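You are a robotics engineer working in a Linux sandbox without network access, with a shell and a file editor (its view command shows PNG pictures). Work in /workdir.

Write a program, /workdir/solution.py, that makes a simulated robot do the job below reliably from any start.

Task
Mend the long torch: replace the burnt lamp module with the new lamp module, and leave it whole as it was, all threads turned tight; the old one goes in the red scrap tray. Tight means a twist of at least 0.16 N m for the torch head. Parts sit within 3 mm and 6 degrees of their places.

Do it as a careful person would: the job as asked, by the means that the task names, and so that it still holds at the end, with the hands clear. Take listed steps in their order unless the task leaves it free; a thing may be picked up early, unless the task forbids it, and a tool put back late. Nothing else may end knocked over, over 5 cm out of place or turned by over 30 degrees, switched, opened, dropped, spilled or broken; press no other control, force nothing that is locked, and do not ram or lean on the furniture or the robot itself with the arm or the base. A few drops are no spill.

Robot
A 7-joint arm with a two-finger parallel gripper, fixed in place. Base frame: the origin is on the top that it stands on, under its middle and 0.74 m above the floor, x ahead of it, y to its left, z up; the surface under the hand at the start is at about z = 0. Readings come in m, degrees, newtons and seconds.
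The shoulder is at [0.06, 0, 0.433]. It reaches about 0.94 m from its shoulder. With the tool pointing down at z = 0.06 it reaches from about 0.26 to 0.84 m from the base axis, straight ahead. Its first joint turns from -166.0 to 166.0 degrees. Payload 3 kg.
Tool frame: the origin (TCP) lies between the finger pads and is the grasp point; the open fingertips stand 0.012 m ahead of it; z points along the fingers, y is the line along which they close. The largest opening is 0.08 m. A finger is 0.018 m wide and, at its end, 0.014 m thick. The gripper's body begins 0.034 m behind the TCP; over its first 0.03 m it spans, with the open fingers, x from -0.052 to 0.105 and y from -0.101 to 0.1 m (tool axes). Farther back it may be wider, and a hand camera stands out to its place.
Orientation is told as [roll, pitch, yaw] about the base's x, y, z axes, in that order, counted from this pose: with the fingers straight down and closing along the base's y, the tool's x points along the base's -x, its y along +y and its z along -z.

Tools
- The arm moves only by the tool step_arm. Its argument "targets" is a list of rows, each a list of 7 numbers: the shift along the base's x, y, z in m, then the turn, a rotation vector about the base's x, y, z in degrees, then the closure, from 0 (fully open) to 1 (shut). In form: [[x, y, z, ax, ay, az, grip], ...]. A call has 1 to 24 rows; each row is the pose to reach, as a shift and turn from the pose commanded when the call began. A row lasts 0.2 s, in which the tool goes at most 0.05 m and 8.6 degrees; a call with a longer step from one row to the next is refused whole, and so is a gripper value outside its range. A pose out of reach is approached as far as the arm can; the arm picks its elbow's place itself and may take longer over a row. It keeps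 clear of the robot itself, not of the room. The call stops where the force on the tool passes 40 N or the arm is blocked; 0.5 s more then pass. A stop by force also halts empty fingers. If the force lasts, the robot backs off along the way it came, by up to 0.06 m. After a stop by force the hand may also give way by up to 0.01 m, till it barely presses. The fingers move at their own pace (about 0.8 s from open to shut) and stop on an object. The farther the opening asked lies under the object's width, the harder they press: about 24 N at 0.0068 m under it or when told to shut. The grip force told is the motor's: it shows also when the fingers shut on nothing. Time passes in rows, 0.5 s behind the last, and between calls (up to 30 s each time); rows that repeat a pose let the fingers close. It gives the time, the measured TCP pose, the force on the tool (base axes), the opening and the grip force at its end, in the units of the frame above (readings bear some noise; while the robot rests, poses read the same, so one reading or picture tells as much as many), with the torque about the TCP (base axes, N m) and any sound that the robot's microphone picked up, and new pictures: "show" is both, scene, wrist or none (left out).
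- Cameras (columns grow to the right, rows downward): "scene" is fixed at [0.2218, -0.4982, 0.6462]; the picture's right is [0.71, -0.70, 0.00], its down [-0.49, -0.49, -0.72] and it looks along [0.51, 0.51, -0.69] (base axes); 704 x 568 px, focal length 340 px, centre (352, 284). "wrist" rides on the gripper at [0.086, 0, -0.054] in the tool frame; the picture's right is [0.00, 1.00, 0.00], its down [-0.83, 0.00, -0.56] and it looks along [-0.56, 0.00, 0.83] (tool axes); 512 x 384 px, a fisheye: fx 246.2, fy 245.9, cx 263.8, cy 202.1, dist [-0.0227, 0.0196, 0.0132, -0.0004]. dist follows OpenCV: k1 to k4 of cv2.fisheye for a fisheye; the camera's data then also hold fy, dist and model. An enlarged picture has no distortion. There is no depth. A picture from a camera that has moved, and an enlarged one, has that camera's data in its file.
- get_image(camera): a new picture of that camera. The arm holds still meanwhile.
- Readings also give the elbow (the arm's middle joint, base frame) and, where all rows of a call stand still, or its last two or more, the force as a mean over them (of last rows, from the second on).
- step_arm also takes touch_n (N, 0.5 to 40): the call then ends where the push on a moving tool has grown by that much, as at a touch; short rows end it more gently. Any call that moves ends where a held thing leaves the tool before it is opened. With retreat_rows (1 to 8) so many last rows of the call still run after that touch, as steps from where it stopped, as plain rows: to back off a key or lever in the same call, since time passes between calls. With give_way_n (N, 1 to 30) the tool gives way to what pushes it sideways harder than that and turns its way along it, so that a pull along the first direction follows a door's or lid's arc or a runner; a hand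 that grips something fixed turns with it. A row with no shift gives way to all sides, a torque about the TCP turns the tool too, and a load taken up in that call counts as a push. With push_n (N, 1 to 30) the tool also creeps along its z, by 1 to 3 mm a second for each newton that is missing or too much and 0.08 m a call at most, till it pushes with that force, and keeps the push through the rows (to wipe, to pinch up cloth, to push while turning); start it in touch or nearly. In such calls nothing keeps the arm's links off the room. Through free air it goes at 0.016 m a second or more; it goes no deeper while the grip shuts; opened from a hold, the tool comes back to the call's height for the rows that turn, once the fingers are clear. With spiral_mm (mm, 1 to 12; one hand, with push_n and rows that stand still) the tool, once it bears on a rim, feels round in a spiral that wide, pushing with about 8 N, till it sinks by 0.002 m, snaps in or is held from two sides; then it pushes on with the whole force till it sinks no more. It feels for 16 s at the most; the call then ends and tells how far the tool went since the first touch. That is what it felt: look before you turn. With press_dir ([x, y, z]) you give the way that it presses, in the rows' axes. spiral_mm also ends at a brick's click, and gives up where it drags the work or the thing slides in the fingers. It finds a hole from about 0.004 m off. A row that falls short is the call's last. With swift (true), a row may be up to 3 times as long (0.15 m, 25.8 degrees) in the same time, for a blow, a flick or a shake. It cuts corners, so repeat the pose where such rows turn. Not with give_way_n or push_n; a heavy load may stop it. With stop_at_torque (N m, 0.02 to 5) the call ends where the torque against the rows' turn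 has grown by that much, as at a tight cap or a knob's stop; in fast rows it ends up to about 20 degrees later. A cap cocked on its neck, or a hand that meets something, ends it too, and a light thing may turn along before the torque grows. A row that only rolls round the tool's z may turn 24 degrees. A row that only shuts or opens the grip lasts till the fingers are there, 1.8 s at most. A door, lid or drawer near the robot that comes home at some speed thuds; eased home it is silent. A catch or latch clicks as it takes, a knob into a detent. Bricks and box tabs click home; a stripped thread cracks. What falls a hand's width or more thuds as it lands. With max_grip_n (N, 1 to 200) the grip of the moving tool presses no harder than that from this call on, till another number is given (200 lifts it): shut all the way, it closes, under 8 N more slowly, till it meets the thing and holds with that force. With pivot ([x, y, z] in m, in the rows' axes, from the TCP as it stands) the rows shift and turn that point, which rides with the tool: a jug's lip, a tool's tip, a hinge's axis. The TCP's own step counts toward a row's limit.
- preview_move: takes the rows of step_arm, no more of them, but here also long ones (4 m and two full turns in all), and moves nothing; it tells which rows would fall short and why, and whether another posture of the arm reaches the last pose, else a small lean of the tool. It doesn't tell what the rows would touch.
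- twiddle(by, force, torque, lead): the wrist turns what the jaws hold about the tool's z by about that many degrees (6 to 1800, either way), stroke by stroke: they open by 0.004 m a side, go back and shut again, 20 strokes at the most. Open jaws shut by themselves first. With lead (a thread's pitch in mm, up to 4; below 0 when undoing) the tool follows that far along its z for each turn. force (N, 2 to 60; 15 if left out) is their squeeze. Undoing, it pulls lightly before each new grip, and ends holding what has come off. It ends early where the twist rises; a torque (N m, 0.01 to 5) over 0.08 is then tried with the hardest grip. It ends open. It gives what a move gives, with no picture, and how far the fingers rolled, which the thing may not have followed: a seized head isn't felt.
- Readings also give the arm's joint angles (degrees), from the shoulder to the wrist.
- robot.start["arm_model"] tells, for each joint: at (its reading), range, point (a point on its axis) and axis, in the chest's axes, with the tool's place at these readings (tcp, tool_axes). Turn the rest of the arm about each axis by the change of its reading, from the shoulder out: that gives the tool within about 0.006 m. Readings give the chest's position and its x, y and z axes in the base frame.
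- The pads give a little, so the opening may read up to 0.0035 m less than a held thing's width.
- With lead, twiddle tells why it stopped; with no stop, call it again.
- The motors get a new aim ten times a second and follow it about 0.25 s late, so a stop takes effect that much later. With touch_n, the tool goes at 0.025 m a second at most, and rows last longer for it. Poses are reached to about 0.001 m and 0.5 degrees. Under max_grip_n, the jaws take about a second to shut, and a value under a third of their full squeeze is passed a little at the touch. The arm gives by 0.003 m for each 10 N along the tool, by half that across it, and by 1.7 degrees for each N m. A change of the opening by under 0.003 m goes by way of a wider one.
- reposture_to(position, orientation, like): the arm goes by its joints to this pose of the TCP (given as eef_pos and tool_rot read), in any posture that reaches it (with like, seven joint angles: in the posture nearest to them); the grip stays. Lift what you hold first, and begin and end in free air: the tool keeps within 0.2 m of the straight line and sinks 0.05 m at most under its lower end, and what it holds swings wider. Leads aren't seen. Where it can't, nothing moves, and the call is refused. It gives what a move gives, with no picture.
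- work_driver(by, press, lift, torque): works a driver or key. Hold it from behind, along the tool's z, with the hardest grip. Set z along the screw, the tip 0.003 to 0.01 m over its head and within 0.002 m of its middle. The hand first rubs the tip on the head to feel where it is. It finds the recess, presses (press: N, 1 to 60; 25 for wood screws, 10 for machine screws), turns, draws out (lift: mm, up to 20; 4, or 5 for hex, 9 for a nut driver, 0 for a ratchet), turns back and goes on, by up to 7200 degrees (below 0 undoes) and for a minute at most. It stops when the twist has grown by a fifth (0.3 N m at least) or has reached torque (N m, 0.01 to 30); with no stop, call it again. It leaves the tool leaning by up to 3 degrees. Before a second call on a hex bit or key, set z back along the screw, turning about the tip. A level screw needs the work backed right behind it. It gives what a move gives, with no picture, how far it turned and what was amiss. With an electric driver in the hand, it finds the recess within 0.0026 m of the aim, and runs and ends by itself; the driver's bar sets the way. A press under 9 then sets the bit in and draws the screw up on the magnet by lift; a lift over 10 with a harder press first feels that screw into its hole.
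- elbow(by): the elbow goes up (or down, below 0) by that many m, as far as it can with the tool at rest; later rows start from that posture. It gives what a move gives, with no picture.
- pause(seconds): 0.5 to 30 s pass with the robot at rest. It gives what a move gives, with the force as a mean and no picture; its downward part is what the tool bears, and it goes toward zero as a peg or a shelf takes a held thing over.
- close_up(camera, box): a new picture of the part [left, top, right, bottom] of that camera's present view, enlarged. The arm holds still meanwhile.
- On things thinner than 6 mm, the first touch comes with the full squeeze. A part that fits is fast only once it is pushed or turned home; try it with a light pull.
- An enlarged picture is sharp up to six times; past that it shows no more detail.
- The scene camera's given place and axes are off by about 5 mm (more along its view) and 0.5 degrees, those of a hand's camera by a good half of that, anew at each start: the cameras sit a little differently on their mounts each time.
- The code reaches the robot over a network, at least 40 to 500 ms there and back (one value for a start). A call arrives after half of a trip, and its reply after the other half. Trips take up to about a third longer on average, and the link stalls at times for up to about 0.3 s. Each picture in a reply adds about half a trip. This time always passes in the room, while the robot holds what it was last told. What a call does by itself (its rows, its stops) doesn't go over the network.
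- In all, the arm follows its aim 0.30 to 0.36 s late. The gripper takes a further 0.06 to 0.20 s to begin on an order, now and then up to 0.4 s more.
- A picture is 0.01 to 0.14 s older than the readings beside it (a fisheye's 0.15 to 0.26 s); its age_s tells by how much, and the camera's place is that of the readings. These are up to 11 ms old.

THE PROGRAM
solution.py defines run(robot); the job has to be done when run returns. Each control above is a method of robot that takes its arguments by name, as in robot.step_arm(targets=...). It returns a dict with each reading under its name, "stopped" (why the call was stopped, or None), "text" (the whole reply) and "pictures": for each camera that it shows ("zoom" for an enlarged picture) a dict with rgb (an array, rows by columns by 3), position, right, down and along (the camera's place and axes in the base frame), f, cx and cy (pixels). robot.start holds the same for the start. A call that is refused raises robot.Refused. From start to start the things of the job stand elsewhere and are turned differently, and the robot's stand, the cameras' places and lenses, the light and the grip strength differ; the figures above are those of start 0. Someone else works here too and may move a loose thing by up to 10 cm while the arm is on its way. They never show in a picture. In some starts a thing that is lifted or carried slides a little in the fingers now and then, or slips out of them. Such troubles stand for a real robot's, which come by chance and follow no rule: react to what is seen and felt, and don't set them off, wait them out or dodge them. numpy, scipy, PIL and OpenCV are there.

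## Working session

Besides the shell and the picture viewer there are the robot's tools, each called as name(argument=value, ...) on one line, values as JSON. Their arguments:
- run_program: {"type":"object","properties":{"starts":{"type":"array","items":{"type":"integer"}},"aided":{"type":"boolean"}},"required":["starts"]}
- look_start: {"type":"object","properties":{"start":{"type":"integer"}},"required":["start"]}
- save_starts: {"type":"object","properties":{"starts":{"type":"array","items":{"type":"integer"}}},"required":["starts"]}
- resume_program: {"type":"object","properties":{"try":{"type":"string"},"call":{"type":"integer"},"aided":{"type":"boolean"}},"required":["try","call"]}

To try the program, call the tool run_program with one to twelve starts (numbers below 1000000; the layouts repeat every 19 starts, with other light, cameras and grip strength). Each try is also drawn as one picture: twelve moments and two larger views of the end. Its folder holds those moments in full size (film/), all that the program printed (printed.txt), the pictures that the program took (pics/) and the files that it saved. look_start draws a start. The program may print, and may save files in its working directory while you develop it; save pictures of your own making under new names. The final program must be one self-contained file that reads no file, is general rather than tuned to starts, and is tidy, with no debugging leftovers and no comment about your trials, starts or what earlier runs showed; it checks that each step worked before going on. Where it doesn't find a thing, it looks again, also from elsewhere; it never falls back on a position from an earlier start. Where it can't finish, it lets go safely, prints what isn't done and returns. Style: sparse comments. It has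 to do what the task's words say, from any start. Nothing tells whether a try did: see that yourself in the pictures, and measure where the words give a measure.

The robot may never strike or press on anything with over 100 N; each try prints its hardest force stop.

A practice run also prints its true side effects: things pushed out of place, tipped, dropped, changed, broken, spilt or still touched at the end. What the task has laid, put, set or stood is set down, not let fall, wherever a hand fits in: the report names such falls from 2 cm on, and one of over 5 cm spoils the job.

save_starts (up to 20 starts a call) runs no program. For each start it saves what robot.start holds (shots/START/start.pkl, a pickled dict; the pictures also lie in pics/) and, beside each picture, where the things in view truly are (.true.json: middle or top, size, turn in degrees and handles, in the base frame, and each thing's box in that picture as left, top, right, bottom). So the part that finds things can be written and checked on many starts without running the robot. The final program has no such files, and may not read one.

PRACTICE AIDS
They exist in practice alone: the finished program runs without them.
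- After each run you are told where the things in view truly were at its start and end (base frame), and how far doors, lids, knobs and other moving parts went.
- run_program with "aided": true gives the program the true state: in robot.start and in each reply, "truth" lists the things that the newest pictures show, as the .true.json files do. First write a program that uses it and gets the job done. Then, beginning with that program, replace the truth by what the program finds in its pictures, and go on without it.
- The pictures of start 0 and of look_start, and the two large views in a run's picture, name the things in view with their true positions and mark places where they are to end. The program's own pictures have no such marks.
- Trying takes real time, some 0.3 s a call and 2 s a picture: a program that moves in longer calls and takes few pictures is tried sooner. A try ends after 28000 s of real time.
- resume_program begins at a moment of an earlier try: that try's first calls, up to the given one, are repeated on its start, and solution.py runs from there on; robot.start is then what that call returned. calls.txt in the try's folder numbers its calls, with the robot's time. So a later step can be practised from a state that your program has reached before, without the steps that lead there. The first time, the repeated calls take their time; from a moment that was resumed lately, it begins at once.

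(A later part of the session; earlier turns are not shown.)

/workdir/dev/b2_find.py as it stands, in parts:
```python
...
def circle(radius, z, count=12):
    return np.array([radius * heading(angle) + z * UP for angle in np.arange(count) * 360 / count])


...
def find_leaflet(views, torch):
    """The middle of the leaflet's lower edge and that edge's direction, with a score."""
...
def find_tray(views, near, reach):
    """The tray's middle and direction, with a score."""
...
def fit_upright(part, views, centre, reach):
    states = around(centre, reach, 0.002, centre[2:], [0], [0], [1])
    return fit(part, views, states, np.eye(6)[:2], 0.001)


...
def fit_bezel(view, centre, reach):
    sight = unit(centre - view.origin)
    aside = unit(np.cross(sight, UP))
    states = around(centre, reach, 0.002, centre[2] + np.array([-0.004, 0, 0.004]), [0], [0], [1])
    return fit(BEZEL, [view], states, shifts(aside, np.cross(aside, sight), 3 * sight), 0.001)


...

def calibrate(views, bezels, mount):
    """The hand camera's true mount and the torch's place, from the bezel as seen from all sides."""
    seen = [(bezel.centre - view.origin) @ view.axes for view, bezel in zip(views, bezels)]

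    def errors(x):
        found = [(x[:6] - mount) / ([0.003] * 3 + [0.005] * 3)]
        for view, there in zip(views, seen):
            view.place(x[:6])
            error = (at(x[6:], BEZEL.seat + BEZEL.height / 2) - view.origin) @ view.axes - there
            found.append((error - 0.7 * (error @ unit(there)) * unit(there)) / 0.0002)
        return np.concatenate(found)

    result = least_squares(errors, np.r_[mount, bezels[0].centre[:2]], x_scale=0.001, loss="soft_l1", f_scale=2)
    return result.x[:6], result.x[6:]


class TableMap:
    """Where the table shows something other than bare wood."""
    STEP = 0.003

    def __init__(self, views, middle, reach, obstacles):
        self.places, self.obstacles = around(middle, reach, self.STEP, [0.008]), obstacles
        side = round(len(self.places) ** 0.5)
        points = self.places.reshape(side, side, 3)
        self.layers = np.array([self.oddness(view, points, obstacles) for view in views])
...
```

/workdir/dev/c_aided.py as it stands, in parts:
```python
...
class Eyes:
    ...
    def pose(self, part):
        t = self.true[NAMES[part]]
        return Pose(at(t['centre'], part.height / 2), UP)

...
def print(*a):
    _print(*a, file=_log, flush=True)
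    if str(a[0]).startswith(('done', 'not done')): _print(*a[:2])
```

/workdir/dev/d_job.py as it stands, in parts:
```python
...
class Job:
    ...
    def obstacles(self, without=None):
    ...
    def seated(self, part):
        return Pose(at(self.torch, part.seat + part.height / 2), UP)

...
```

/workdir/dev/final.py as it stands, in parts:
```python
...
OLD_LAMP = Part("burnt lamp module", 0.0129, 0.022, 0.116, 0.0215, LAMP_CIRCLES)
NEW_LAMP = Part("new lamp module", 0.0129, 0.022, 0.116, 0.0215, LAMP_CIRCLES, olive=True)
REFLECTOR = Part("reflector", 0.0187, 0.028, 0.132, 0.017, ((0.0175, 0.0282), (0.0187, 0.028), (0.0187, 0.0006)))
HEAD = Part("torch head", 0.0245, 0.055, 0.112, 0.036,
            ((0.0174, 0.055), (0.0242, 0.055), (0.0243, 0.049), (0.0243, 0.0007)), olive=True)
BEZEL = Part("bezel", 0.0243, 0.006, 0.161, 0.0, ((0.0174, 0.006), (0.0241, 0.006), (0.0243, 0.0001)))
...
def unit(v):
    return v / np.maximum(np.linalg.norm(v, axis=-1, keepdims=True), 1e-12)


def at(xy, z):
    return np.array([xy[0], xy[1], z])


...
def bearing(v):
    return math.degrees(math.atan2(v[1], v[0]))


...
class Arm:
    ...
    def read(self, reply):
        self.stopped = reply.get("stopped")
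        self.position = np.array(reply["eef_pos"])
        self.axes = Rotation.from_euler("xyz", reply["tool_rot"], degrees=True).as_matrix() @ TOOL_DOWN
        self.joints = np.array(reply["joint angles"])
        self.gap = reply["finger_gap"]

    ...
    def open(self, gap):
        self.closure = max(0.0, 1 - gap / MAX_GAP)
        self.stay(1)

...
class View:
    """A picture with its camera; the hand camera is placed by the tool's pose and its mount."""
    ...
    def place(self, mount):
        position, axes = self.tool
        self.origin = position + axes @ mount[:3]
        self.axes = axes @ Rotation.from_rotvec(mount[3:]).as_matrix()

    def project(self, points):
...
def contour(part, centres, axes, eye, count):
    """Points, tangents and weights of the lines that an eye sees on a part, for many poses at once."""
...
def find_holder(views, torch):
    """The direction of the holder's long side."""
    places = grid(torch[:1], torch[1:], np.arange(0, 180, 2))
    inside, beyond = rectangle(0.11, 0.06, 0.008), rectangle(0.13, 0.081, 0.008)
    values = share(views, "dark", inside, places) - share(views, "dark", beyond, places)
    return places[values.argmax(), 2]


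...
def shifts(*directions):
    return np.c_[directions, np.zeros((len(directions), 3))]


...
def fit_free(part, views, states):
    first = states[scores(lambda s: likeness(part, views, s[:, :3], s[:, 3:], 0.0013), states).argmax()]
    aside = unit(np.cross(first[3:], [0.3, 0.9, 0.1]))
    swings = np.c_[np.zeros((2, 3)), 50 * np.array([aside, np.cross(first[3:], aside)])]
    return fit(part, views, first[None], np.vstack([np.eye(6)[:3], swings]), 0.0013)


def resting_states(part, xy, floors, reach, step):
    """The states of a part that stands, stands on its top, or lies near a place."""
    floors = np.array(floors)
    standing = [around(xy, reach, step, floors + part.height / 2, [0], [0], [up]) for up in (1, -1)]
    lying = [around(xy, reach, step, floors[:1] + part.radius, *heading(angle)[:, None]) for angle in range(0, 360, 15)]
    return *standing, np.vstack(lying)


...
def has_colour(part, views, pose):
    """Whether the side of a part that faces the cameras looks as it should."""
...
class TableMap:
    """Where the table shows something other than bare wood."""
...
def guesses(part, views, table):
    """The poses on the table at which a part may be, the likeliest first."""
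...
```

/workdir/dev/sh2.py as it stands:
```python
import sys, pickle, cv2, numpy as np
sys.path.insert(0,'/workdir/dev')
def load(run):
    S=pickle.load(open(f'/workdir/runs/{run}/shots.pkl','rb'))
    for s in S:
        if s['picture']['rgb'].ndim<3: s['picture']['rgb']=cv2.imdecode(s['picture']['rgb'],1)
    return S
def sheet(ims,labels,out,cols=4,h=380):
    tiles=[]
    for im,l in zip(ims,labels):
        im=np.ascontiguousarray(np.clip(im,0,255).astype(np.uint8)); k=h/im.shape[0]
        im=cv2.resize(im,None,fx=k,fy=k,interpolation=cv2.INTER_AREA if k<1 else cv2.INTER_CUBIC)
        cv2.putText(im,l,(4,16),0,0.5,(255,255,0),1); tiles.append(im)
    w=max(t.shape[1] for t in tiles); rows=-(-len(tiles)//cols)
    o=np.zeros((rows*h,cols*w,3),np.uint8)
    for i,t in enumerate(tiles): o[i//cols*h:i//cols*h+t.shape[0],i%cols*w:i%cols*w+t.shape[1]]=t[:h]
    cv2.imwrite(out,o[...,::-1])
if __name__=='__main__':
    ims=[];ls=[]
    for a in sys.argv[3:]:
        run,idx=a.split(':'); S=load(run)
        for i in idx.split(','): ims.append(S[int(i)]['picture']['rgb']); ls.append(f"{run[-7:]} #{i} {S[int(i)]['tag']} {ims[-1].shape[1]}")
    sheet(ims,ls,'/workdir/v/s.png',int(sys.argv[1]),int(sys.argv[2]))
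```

View /workdir/v/s.png

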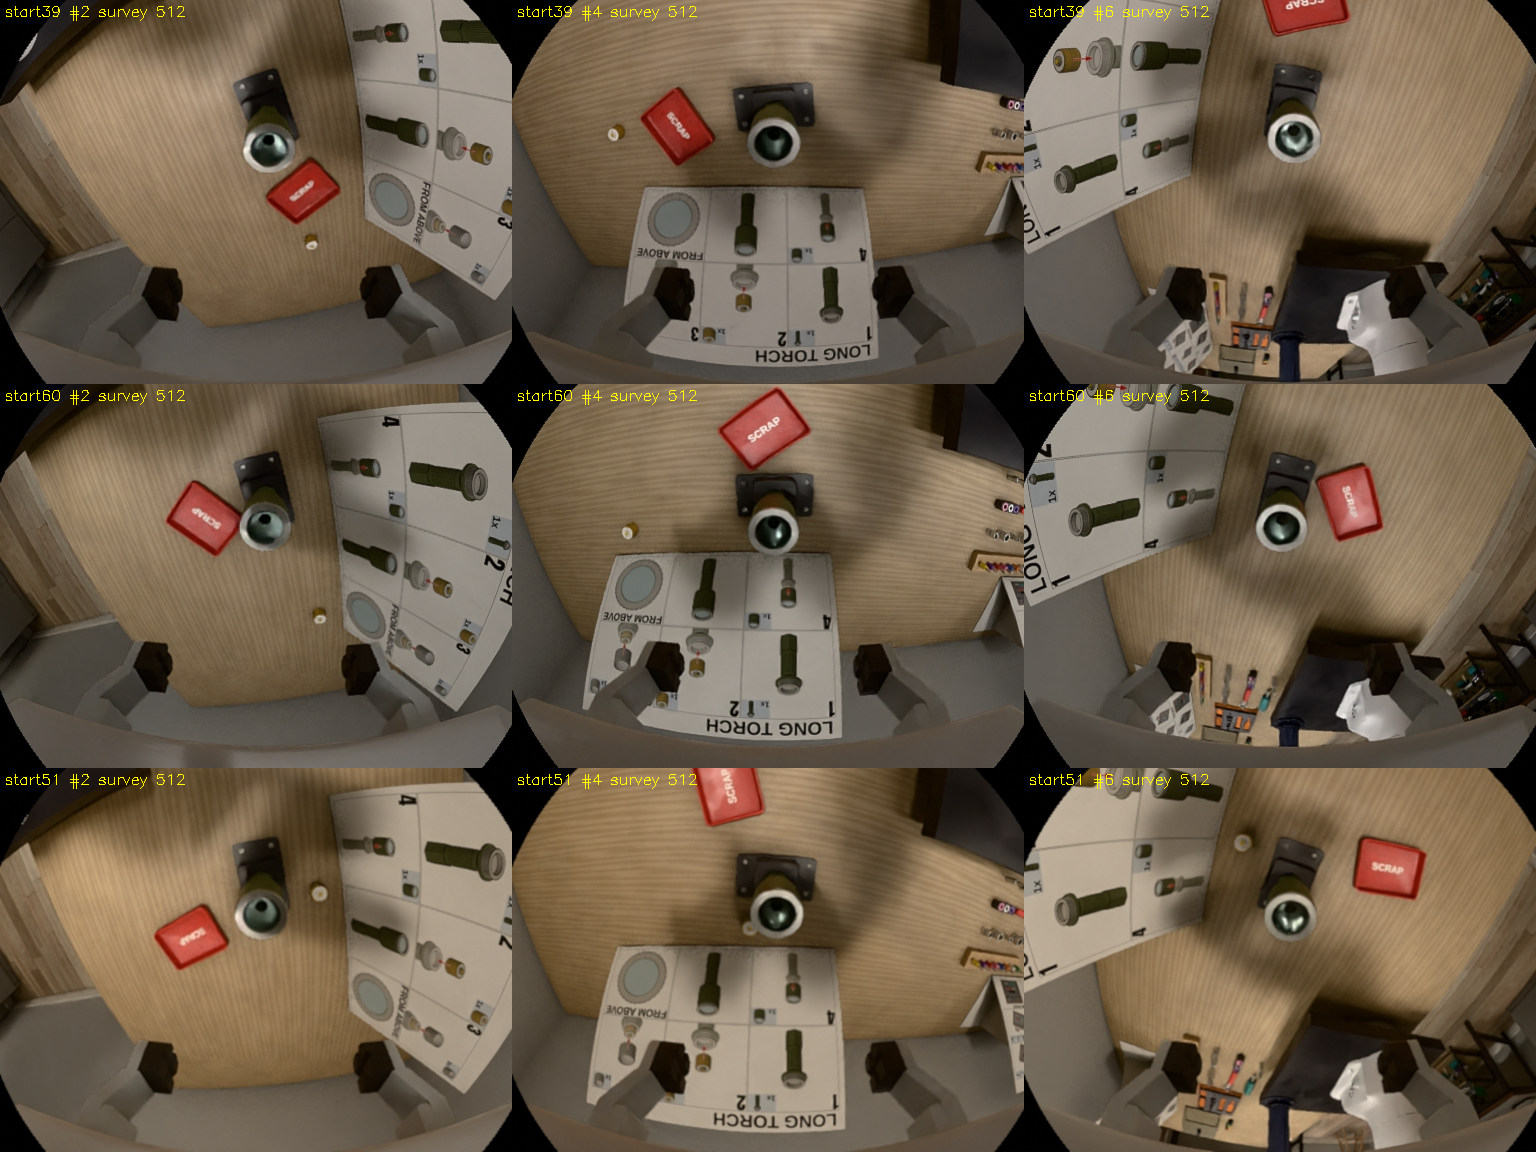

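```bash
cd /workdir; cat > dev/t_common.py <<'EOF'
import sys,glob,pickle,time,dataclasses
for f in ['a_core','b_view','b2_find']: exec(open(f'/workdir/dev/{f}.py').read())
sys.path.insert(0,'/workdir/dev'); from sh2 import sheet, load
def draw(view,part,pose,gain=1.0,im=None,col=(0,255,255)):
    if im is None: im=np.clip(255*(view.rgb/255)**0.7*gain,0,255).astype(np.uint8).copy()
    p,t,w=contour(part,pose.centre[None],pose.axis[None],view.origin,40)
    for u,ww in zip(view.project(p)[0],w[0]):
        if ww>0: cv2.circle(im,(int(u[0]*16),int(u[1]*16)),16,col,-1,cv2.LINE_AA,4)
    return im
def V(s,mount): return View(s['picture'],s['tool'],mount)
EOF
python3 - <<'EOF'
import re
p='/workdir/dev/b2_find.py'; s=open(p).read()
old=s[s.index('def calibrate('):s.index('class TableMap')]
new='''def calibrate(views, sightings, mount, torch):
    """The hand camera's true mount and the torch's place, from the bezel's places in the camera's frame."""
    def errors(x):
        found = [(x[:6] - mount) / ([0.003] * 3 + [0.005] * 3)]
        for view, there in zip(views, sightings):
            view.place(x[:6])
            error = (at(x[6:], BEZEL.seat + BEZEL.height / 2) - view.origin) @ view.axes - there
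            found.append((error - 0.7 * (error @ unit(there)) * unit(there)) / 0.0002)
        return np.concatenate(found)

    result = least_squares(errors, np.r_[mount, torch], x_scale=0.001, loss="soft_l1", f_scale=2)
    return result.x[:6], result.x[6:]


'''
open(p,'w').write(s.replace(old,new))
EOF
cat > dev/t_cal2.py <<'EOF'
exec(open('/workdir/dev/t_common.py').read())
M={}
for run in ['011_start39','011_start51','011_start60','011_start61','011_start62']:
    S=load(run); nom=S[0]['mount']
    B=[s for s in S[:11] if s['tag']=='sight_bezel']; vs=[];seen=[]
    tr=np.array(S[3]['true']['torch head']['centre'][:2])
    for s in B:
        v=V(s,s['mount']); b,q=fit_bezel(v,s['args'][0],0.016); vs.append(v); seen.append((b.centre-v.origin)@v.axes)
    m,t=calibrate(vs,seen,nom,tr); M[run]=m
    print(run,'mount shift',((m-nom)[:3]*1000).round(1),np.degrees((m-nom)[3:]).round(2),'used',((S[11]['mount']-nom)[:3]*1000).round(1) if len(S)>11 else None,np.degrees((S[11]['mount']-nom)[3:]).round(2),t.round(4),tr)
    W=[V(S[i],m) for i in (2,4,6)]
    print('  leaflet',find_leaflet(W,t)); tray=find_tray(W,t,0.45); print('  tray',tray,S[3]['true']['scrap tray']['top'])
    mod=np.array(S[3]['true']['lamp module']['centre']); mod[2]=0.011
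    print('  module',[round(fit_upright(NEW_LAMP,[w],mod,0.006)[1],2) for w in W], fit_upright(NEW_LAMP,W,mod,0.006), mod)
pickle.dump(M,open('/workdir/dev/m011.pkl','wb'))
EOF
python3 dev/t_cal2.py
```

```text
011_start39 mount shift [-3.5 -4.   4.2] [-0.24 -0.35  0.04] used [-1.6  0.7  7.7] [ 0.28 -3.38 -0.22] [0.384  0.2699] [0.384 0.27 ]
  leaflet ((array([0.44108057, 0.41061228]), np.float64(353.95)), 0.9358357705135658)
  tray ((array([0.54450846, 0.28113959]), np.float64(114.60000000000001)), 0.5894603729248047) [0.544, 0.282, 0.004]
  module [0.44, 0.51, 0.0] (Pose(centre=array([0.66616, 0.26604, 0.011  ]), axis=array([0., 0., 1.])), 0.3051277284379521) [0.669 0.269 0.011]
011_start51 mount shift [-1.1 -1.8  5. ] [0.03 0.32 0.1 ] used [-3.7 -1.   4.3] [1.3  0.83 0.06] [0.3341 0.3197] [0.334 0.32 ]
  leaflet ((array([0.42983291, 0.44823948]), np.float64(1.25)), 0.8564603727766461)
  tray ((array([0.40983291, 0.18023948]), np.float64(105.2)), 0.577718096924579) [0.411, 0.18, 0.004]
  module [0.59, 0.3, 0.7] (Pose(centre=array([0.3696, 0.4034, 0.011 ]), axis=array([0., 0., 1.])), 0.5084753116672899) [0.369 0.403 0.011]
011_start60 mount shift [-1.5  3.3 -2.4] [ 0.18 -0.07 -0.08] used [ 1.   1.  -1.6] [-1.64 -0.02  0.09] [0.3841 0.3199] [0.384 0.32 ]
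  leaflet ((array([0.49957345, 0.41835667]), np.float64(-1.9500000000000002)), 0.8601368667893349)
  tray ((array([0.39832345, 0.21410667]), np.float64(34.199999999999996)), 0.6878632616722721) [0.398, 0.214, 0.004]
  module [0.44, 0.51, 0.0] (Pose(centre=array([0.64948, 0.3604 , 0.011  ]), axis=array([0., 0., 1.])), 0.3118010072533929) [0.651 0.362 0.011]
011_start61 mount shift [-1.5 -0.4  3.9] [ 0.25  0.11 -0.01] used [-3.5  0.2  4. ] [ 1.09  0.4  -0.  ] [ 0.3563 -0.0452] [ 0.356 -0.045]
  leaflet ((array([0.38405364, 0.06720565]), np.float64(320.5)), 0.7414084806699361)
  tray ((array([ 0.3585587 , -0.20940188]), np.float64(63.0)), 0.5799047535863416) [0.359, -0.21, 0.004]
  module [0.48, 0.45, 0.0] (Pose(centre=array([ 0.54388, -0.13268,  0.011  ]), axis=array([0., 0., 1.])), 0.3014185830630621) [ 0.546 -0.133  0.011]
011_start62 mount shift [-1.   1.3  3.6] [-0.03  0.12  0.  ] used [-2.6 -0.3  3.8] [-0.23  1.18  0.18] [0.0451 0.4272] [0.045 0.427]
  leaflet ((array([-0.00496047,  0.59276196]), np.float64(40.95)), 0.9393409976289111)
  tray ((array([0.19435173, 0.51269177]), np.float64(111.79999999999998)), 0.5949712050588507) [0.194, 0.513, 0.004]
  module [0.55, 0.76, 0.48] (Pose(centre=array([0.10608, 0.3334 , 0.011  ]), axis=array([0., 0., 1.])), 0.5795771196117615) [0.106 0.335 0.011]
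```

```bash
cd /workdir; python3 dev/sh2.py 4 380 011_start61:24,25,26,27,28,30,32,33,37,38,39,50
```

```text
(no output)
```

View /workdir/v/s.png

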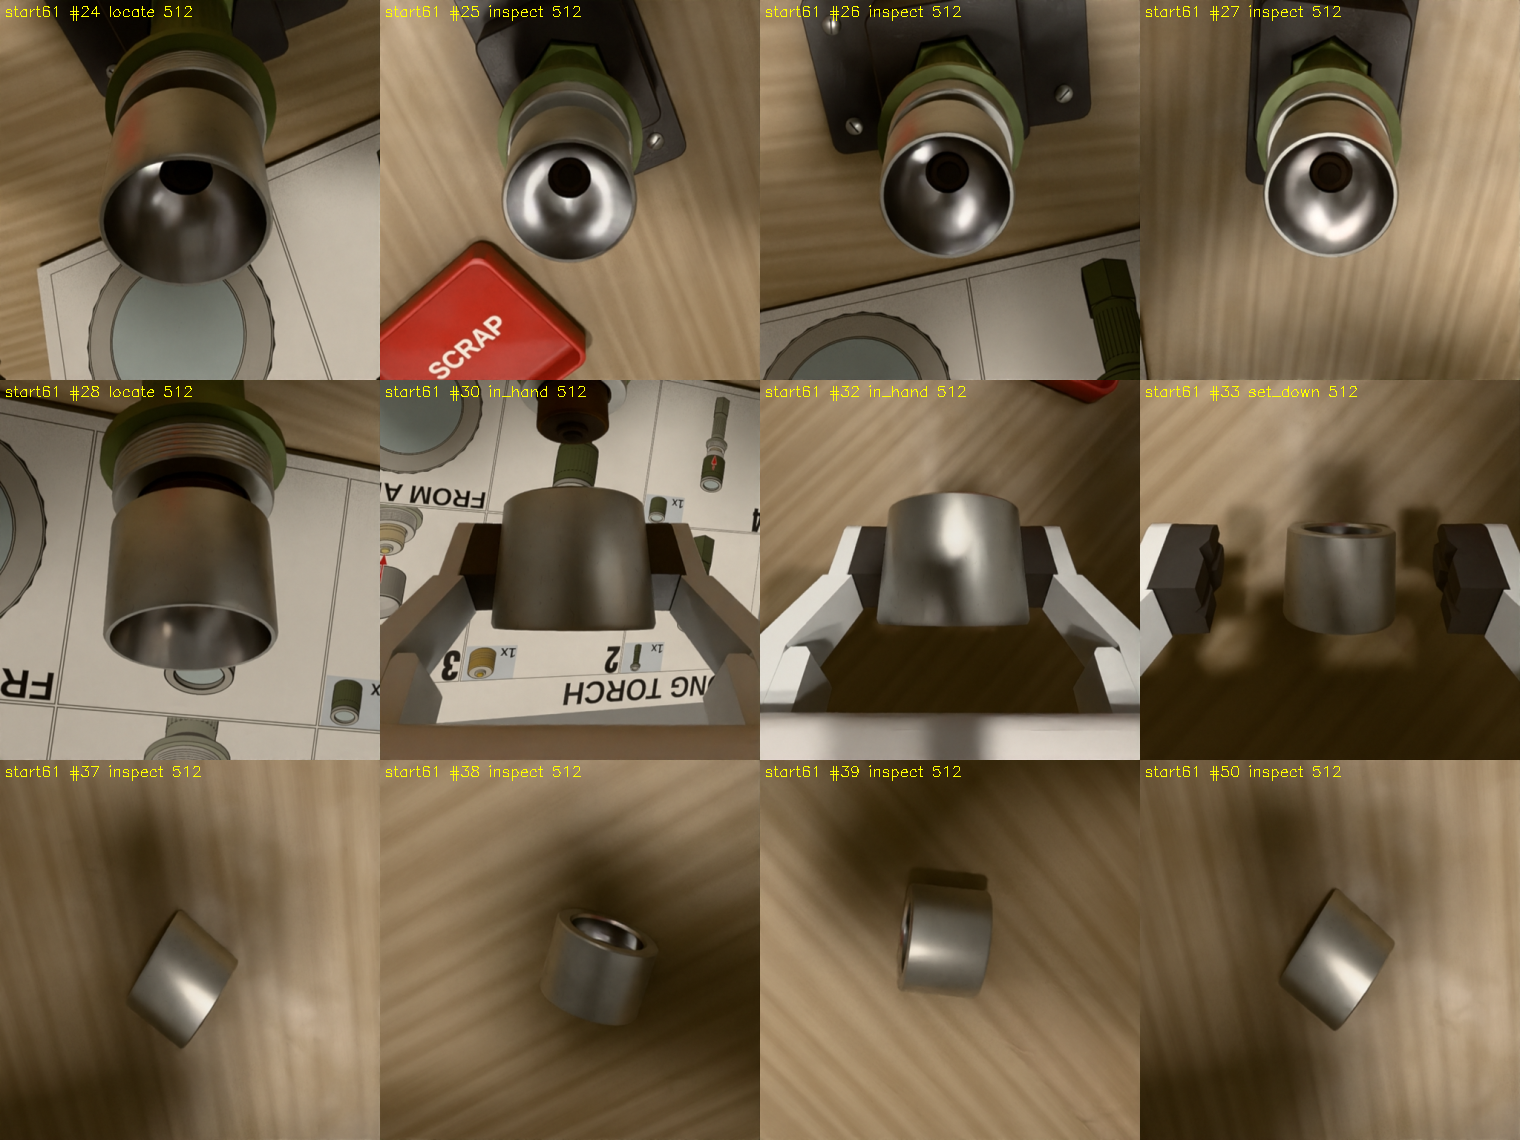

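```bash
cd /workdir; cat > dev/t_ly.py <<'EOF'
exec(open('/workdir/dev/t_common.py').read())
M=pickle.load(open('/workdir/dev/m011.pkl','rb'))
run='011_start61'; S=load(run); m=M[run]
ims=[];ls=[]
for r in (None,0.0130,0.0135,0.014,0.0145):
    part=REFLECTOR if r is None else dataclasses.replace(REFLECTOR,circles=REFLECTOR.circles+((r,0.0),))
    for idx,xy,fl in (((25,26,27),(0.357,-0.046),[0.132,0.136]),((37,38,39),(0.499,-0.267),[0,0.006]),((65,66,67),(0.499,-0.267),[0,0.006])):
        W=[V(S[i],m) for i in idx]
        res=[fit_free(part,W,s) for s in resting_states(part,xy,fl,0.014,0.0025)]
        l=res[2][0]
        res.append(fit_free(part,W,np.r_[l.centre,-l.axis]+shifts(*np.arange(-0.004,0.005,0.001)[:,None]*l.axis)))
        print(r,idx,[( (p.centre*1000).round(1).tolist(),round(p.tilt),round(bearing(p.axis)),round(q,2)) for p,q in res])
        if r==0.0135:
            b=max(res,key=lambda x:x[1])[0]
            for w in W: ims.append(draw(w,part,b)); ls.append('')
sheet(ims,ls,'/workdir/v/s.png',3,420)
print(S[37]['true']['reflector'])
EOF
time python3 dev/t_ly.py
```

```text
None (25, 26, 27) [([356.7, -46.0, 145.6], 1, 32, 0.59), ([356.6, -45.9, 144.2], 177, -46, 0.52), ([357.3, -49.5, 144.3], 98, 61, 0.21), ([358.2, -48.3, 144.5], 83, -115, 0.2)]
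None (37, 38, 39) [([499.1, -266.7, 13.3], 9, -128, 0.21), ([503.3, -269.0, 17.1], 179, -175, 0.22), ([499.4, -267.7, 17.5], 89, 175, 0.51), ([498.7, -267.6, 17.7], 91, -4, 0.53)]
None (65, 66, 67) [([501.4, -269.6, 12.6], 15, 179, 0.2), ([496.6, -270.1, 17.9], 178, 3, 0.2), ([498.8, -267.3, 18.1], 91, -5, 0.54), ([499.3, -267.4, 18.2], 89, 175, 0.51)]
0.013 (25, 26, 27) [([356.7, -46.0, 145.6], 1, 32, 0.59), ([356.7, -45.9, 144.3], 177, -49, 0.46), ([356.7, -49.0, 145.6], 82, -122, 0.21), ([356.2, -49.9, 143.5], 96, 57, 0.21)]
0.013 (37, 38, 39) [([499.1, -266.7, 13.3], 9, -128, 0.21), ([498.7, -266.8, 11.7], 171, 40, 0.2), ([498.6, -267.7, 17.7], 91, -4, 0.5), ([499.4, -267.8, 17.5], 89, 175, 0.51)]
0.013 (65, 66, 67) [([501.4, -269.6, 12.6], 15, 179, 0.2), ([496.2, -268.4, 21.4], 174, -10, 0.18), ([498.7, -267.4, 18.3], 91, -4, 0.5), ([499.4, -267.4, 18.2], 89, 175, 0.51)]
0.0135 (25, 26, 27) [([356.7, -46.0, 145.6], 1, 32, 0.59), ([356.6, -45.9, 144.2], 177, -45, 0.46), ([356.7, -49.0, 145.5], 82, -122, 0.21), ([355.6, -49.5, 145.3], 96, 57, 0.21)]
0.0135 (37, 38, 39) [([499.1, -266.7, 13.3], 9, -128, 0.21), ([499.3, -267.0, 13.4], 171, 40, 0.2), ([498.7, -267.7, 17.7], 91, -4, 0.51), ([499.4, -267.7, 17.5], 89, 175, 0.51)]
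0.0135 (65, 66, 67) [([501.4, -269.6, 12.6], 15, 179, 0.2), ([498.7, -266.5, 13.1], 172, 54, 0.2), ([498.7, -267.4, 18.4], 91, -4, 0.51), ([499.9, -267.4, 17.7], 92, 176, 0.49)]
0.014 (25, 26, 27) [([356.7, -46.0, 145.6], 1, 32, 0.59), ([356.6, -45.9, 144.3], 177, -50, 0.45), ([356.6, -49.1, 145.1], 83, -123, 0.21), ([355.6, -49.5, 145.8], 96, 55, 0.21)]
0.014 (37, 38, 39) [([499.1, -266.7, 13.3], 9, -128, 0.21), ([500.7, -268.1, 21.0], 172, -30, 0.2), ([498.7, -267.7, 17.7], 91, -4, 0.52), ([499.4, -267.7, 17.5], 89, 175, 0.51)]
0.014 (65, 66, 67) [([501.4, -269.6, 12.6], 15, 179, 0.2), ([499.0, -266.5, 12.9], 172, 56, 0.2), ([498.7, -267.4, 18.4], 91, -4, 0.52), ([499.4, -267.4, 18.2], 89, 175, 0.51)]
0.0145 (25, 26, 27) [([356.7, -46.0, 145.6], 1, 32, 0.59), ([356.6, -46.0, 144.2], 177, -49, 0.44), ([356.6, -49.1, 145.3], 83, -123, 0.21), ([356.7, -49.4, 144.7], 98, 58, 0.21)]
0.0145 (37, 38, 39) [([499.1, -266.7, 13.3], 9, -128, 0.21), ([501.5, -268.8, 17.4], 172, -14, 0.22), ([498.8, -267.7, 17.6], 91, -4, 0.53), ([499.4, -267.8, 17.5], 89, 175, 0.51)]
0.0145 (65, 66, 67) [([501.4, -269.6, 12.6], 15, 179, 0.2), ([499.3, -266.5, 12.4], 173, 68, 0.21), ([498.8, -267.4, 18.3], 91, -5, 0.54), ([499.4, -267.4, 18.2], 89, 175, 0.51)]
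{'name': 'reflector', 'centre': [0.499, -0.267, 0.019], 'size': [0.038, 0.038, 0.028], 'yaw': -95.0, 'tilt': 90, 'foot_top_z': [-0.007, 0.046]}
real	1m2.154s
user	0m59.177s
sys	0m1.332s
```

View /workdir/v/s.png

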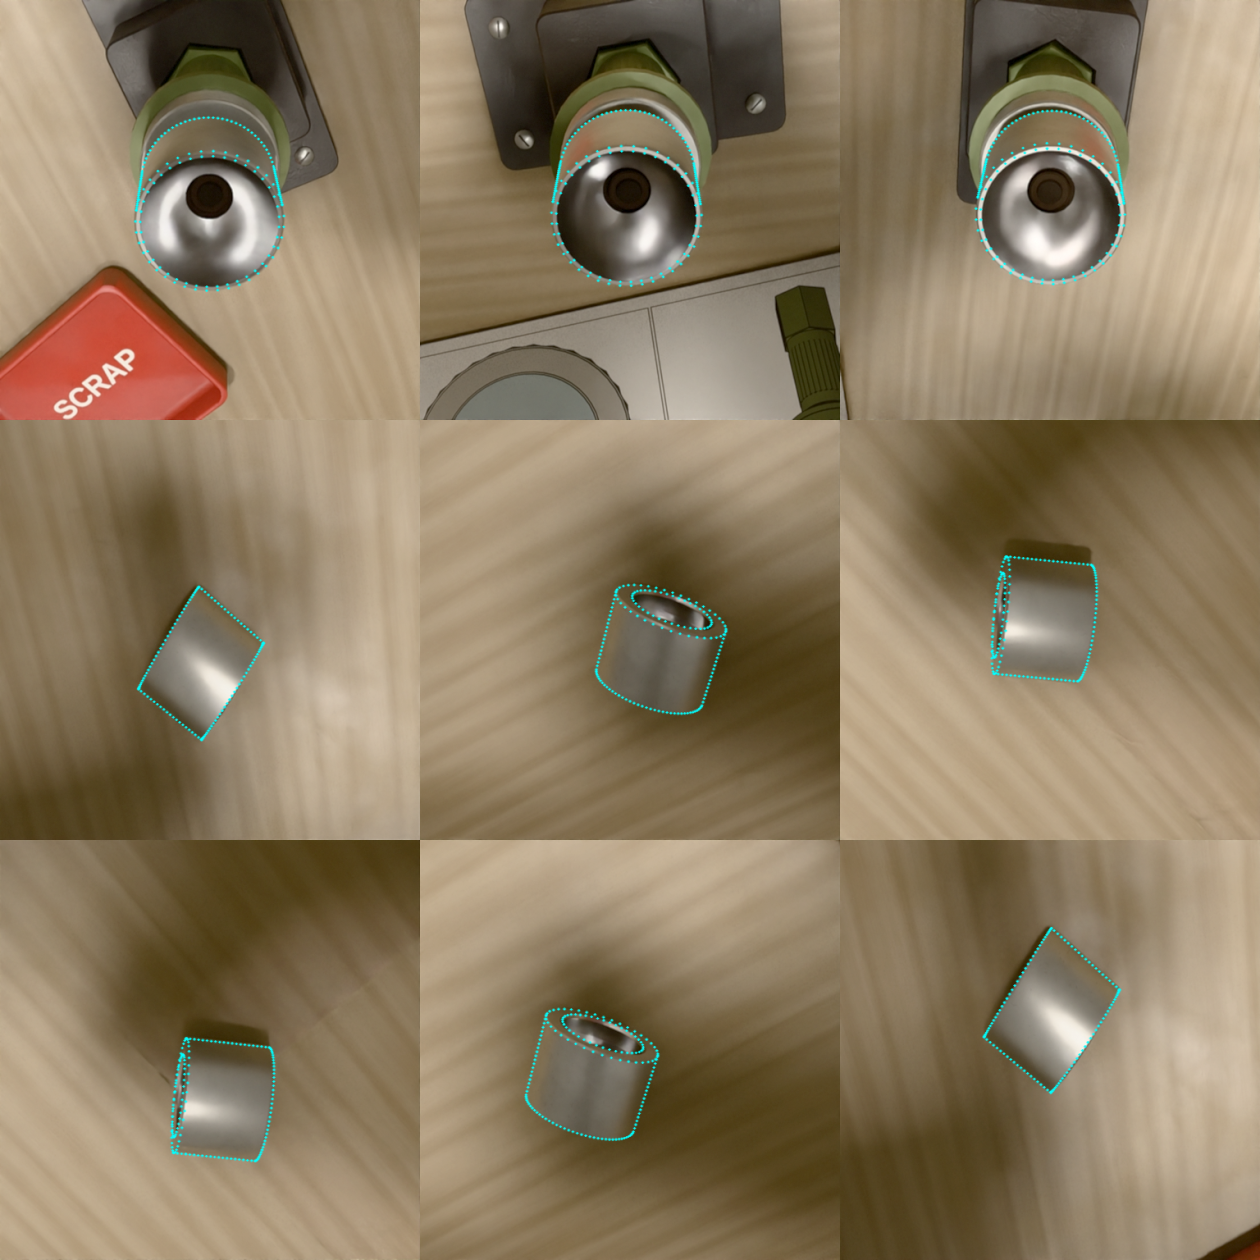

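```bash
cd /workdir; cat > dev/t_g.py <<'EOF'
exec(open('/workdir/dev/t_common.py').read())
exec(open('/workdir/dev/d_job.py').read())
M=pickle.load(open('/workdir/dev/m011.pkl','rb'))
ims=[];ls=[]
for run,insp in (('011_start39',[]),('011_start51',[(33,34,35)]),('011_start60',[(23,24,25),(26,27,28),(38,39,40)]),('011_start61',[(17,18,19)]),('011_start62',[(17,18,19)])):
    S=load(run); m=M[run]; W=[V(S[i],m) for i in (2,4,6)]
    j=Job.__new__(Job); j.torch=np.array(S[3]['true']['torch head']['centre'][:2]); j.holder_angle=find_holder(W,j.torch); j.leaflet=find_leaflet(W,j.torch)[0]; j.tray=find_tray(W,j.torch,0.45)[0]
    j.places={p:j.seated(p) for p in (OLD_LAMP,REFLECTOR,HEAD)}
    T=TableMap(W,j.torch,0.42,j.obstacles()); t0=time.time()
    print(run,S[3]['true']['lamp module']['centre'],[((p.centre*1000).round().tolist(),round(p.tilt),round(float(q),2)) for p,q in guesses(NEW_LAMP,W,T)[:4]],time.time()-t0)
    for idx in insp:
        Z=[V(S[i],m) for i in idx]; xy=S[idx[0]]['args'][0]
        res=[fit_free(NEW_LAMP,Z,s) for s in resting_states(NEW_LAMP,xy,[0,0.006],0.014,0.0025)]
        print('   ',idx,[( (p.centre*1000).round(1).tolist(),round(p.tilt),round(bearing(p.axis)),round(q,2)) for p,q in res])
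        b=max(res,key=lambda x:x[1])[0]
        for z in Z[:2]: ims.append(draw(z,NEW_LAMP,b)); ls.append(run)
        print('    olive',has_colour(NEW_LAMP,Z,b))
sheet(ims,ls,'/workdir/v/s.png',4,380)
EOF
time python3 dev/t_g.py
```

```text
011_start39 [0.669, 0.269, 0.012] [([666.0, 267.0, 11.0], 0, 0.45), ([585.0, 252.0, 13.0], 90, 0.24), ([525.0, 339.0, 13.0], 90, 0.23), ([558.0, 336.0, 13.0], 90, 0.23)] 22.68853497505188
011_start51 [0.369, 0.403, 0.012] [([370.0, 404.0, 11.0], 180, 0.54), ([-89.0, 431.0, 13.0], 90, 0.31), ([46.0, 713.0, 13.0], 90, 0.25), ([442.0, 149.0, 13.0], 90, 0.24)] 18.360640287399292
    (33, 34, 35) [([368.7, 402.2, 9.7], 1, 117, 0.49), ([369.6, 402.8, 8.6], 177, -162, 0.47), ([368.0, 402.0, 11.5], 89, -130, 0.12)]
    olive True
011_start60 [0.651, 0.362, 0.012] [([654.0, 362.0, 11.0], 180, 0.44), ([402.0, 257.0, 13.0], 90, 0.29), ([384.0, 170.0, 13.0], 90, 0.25), ([357.0, 224.0, 13.0], 90, 0.24)] 19.409194707870483
    (23, 24, 25) [([650.7, 362.5, 12.1], 1, -121, 0.56), ([651.1, 362.7, 11.5], 174, -157, 0.57), ([652.9, 363.9, 12.7], 20, -142, 0.43)]
    olive True
    (26, 27, 28) [([354.3, 212.3, -0.8], 16, -9, 0.23), ([352.6, 212.6, -7.0], 163, 171, 0.3), ([354.9, 202.7, 17.2], 93, -150, 0.19)]
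    olive False
    (38, 39, 40) [([650.7, 362.3, 11.2], 0, -57, 0.57), ([651.2, 362.3, 10.2], 174, 165, 0.58), ([657.2, 364.3, 11.9], 85, -156, 0.14)]
    olive True
011_start61 [0.546, -0.133, 0.012] [([548.0, -135.0, 11.0], 180, 0.47), ([101.0, 363.0, 13.0], 90, 0.28), ([365.0, -255.0, 13.0], 90, 0.26), ([365.0, 54.0, 13.0], 90, 0.22)] 17.22385263442993
    (17, 18, 19) [([545.6, -133.4, 9.5], 1, 65, 0.5), ([546.3, -134.3, 8.2], 177, 118, 0.47), ([546.5, -134.4, 9.8], 91, -104, 0.11)]
    olive True
011_start62 [0.106, 0.335, 0.012] [([105.0, 334.0, 11.0], 180, 0.61), ([-378.0, 70.0, 13.0], 90, 0.37), ([-342.0, 91.0, 13.0], 90, 0.33), ([204.0, 559.0, 13.0], 90, 0.28)] 17.356434106826782
    (17, 18, 19) [([105.5, 334.3, 8.8], 1, -78, 0.5), ([105.8, 334.7, 9.1], 178, -151, 0.47), ([118.0, 323.6, 6.3], 88, -48, 0.13)]
    olive True
real	2m22.328s
user	2m11.538s
sys	0m9.256s
```

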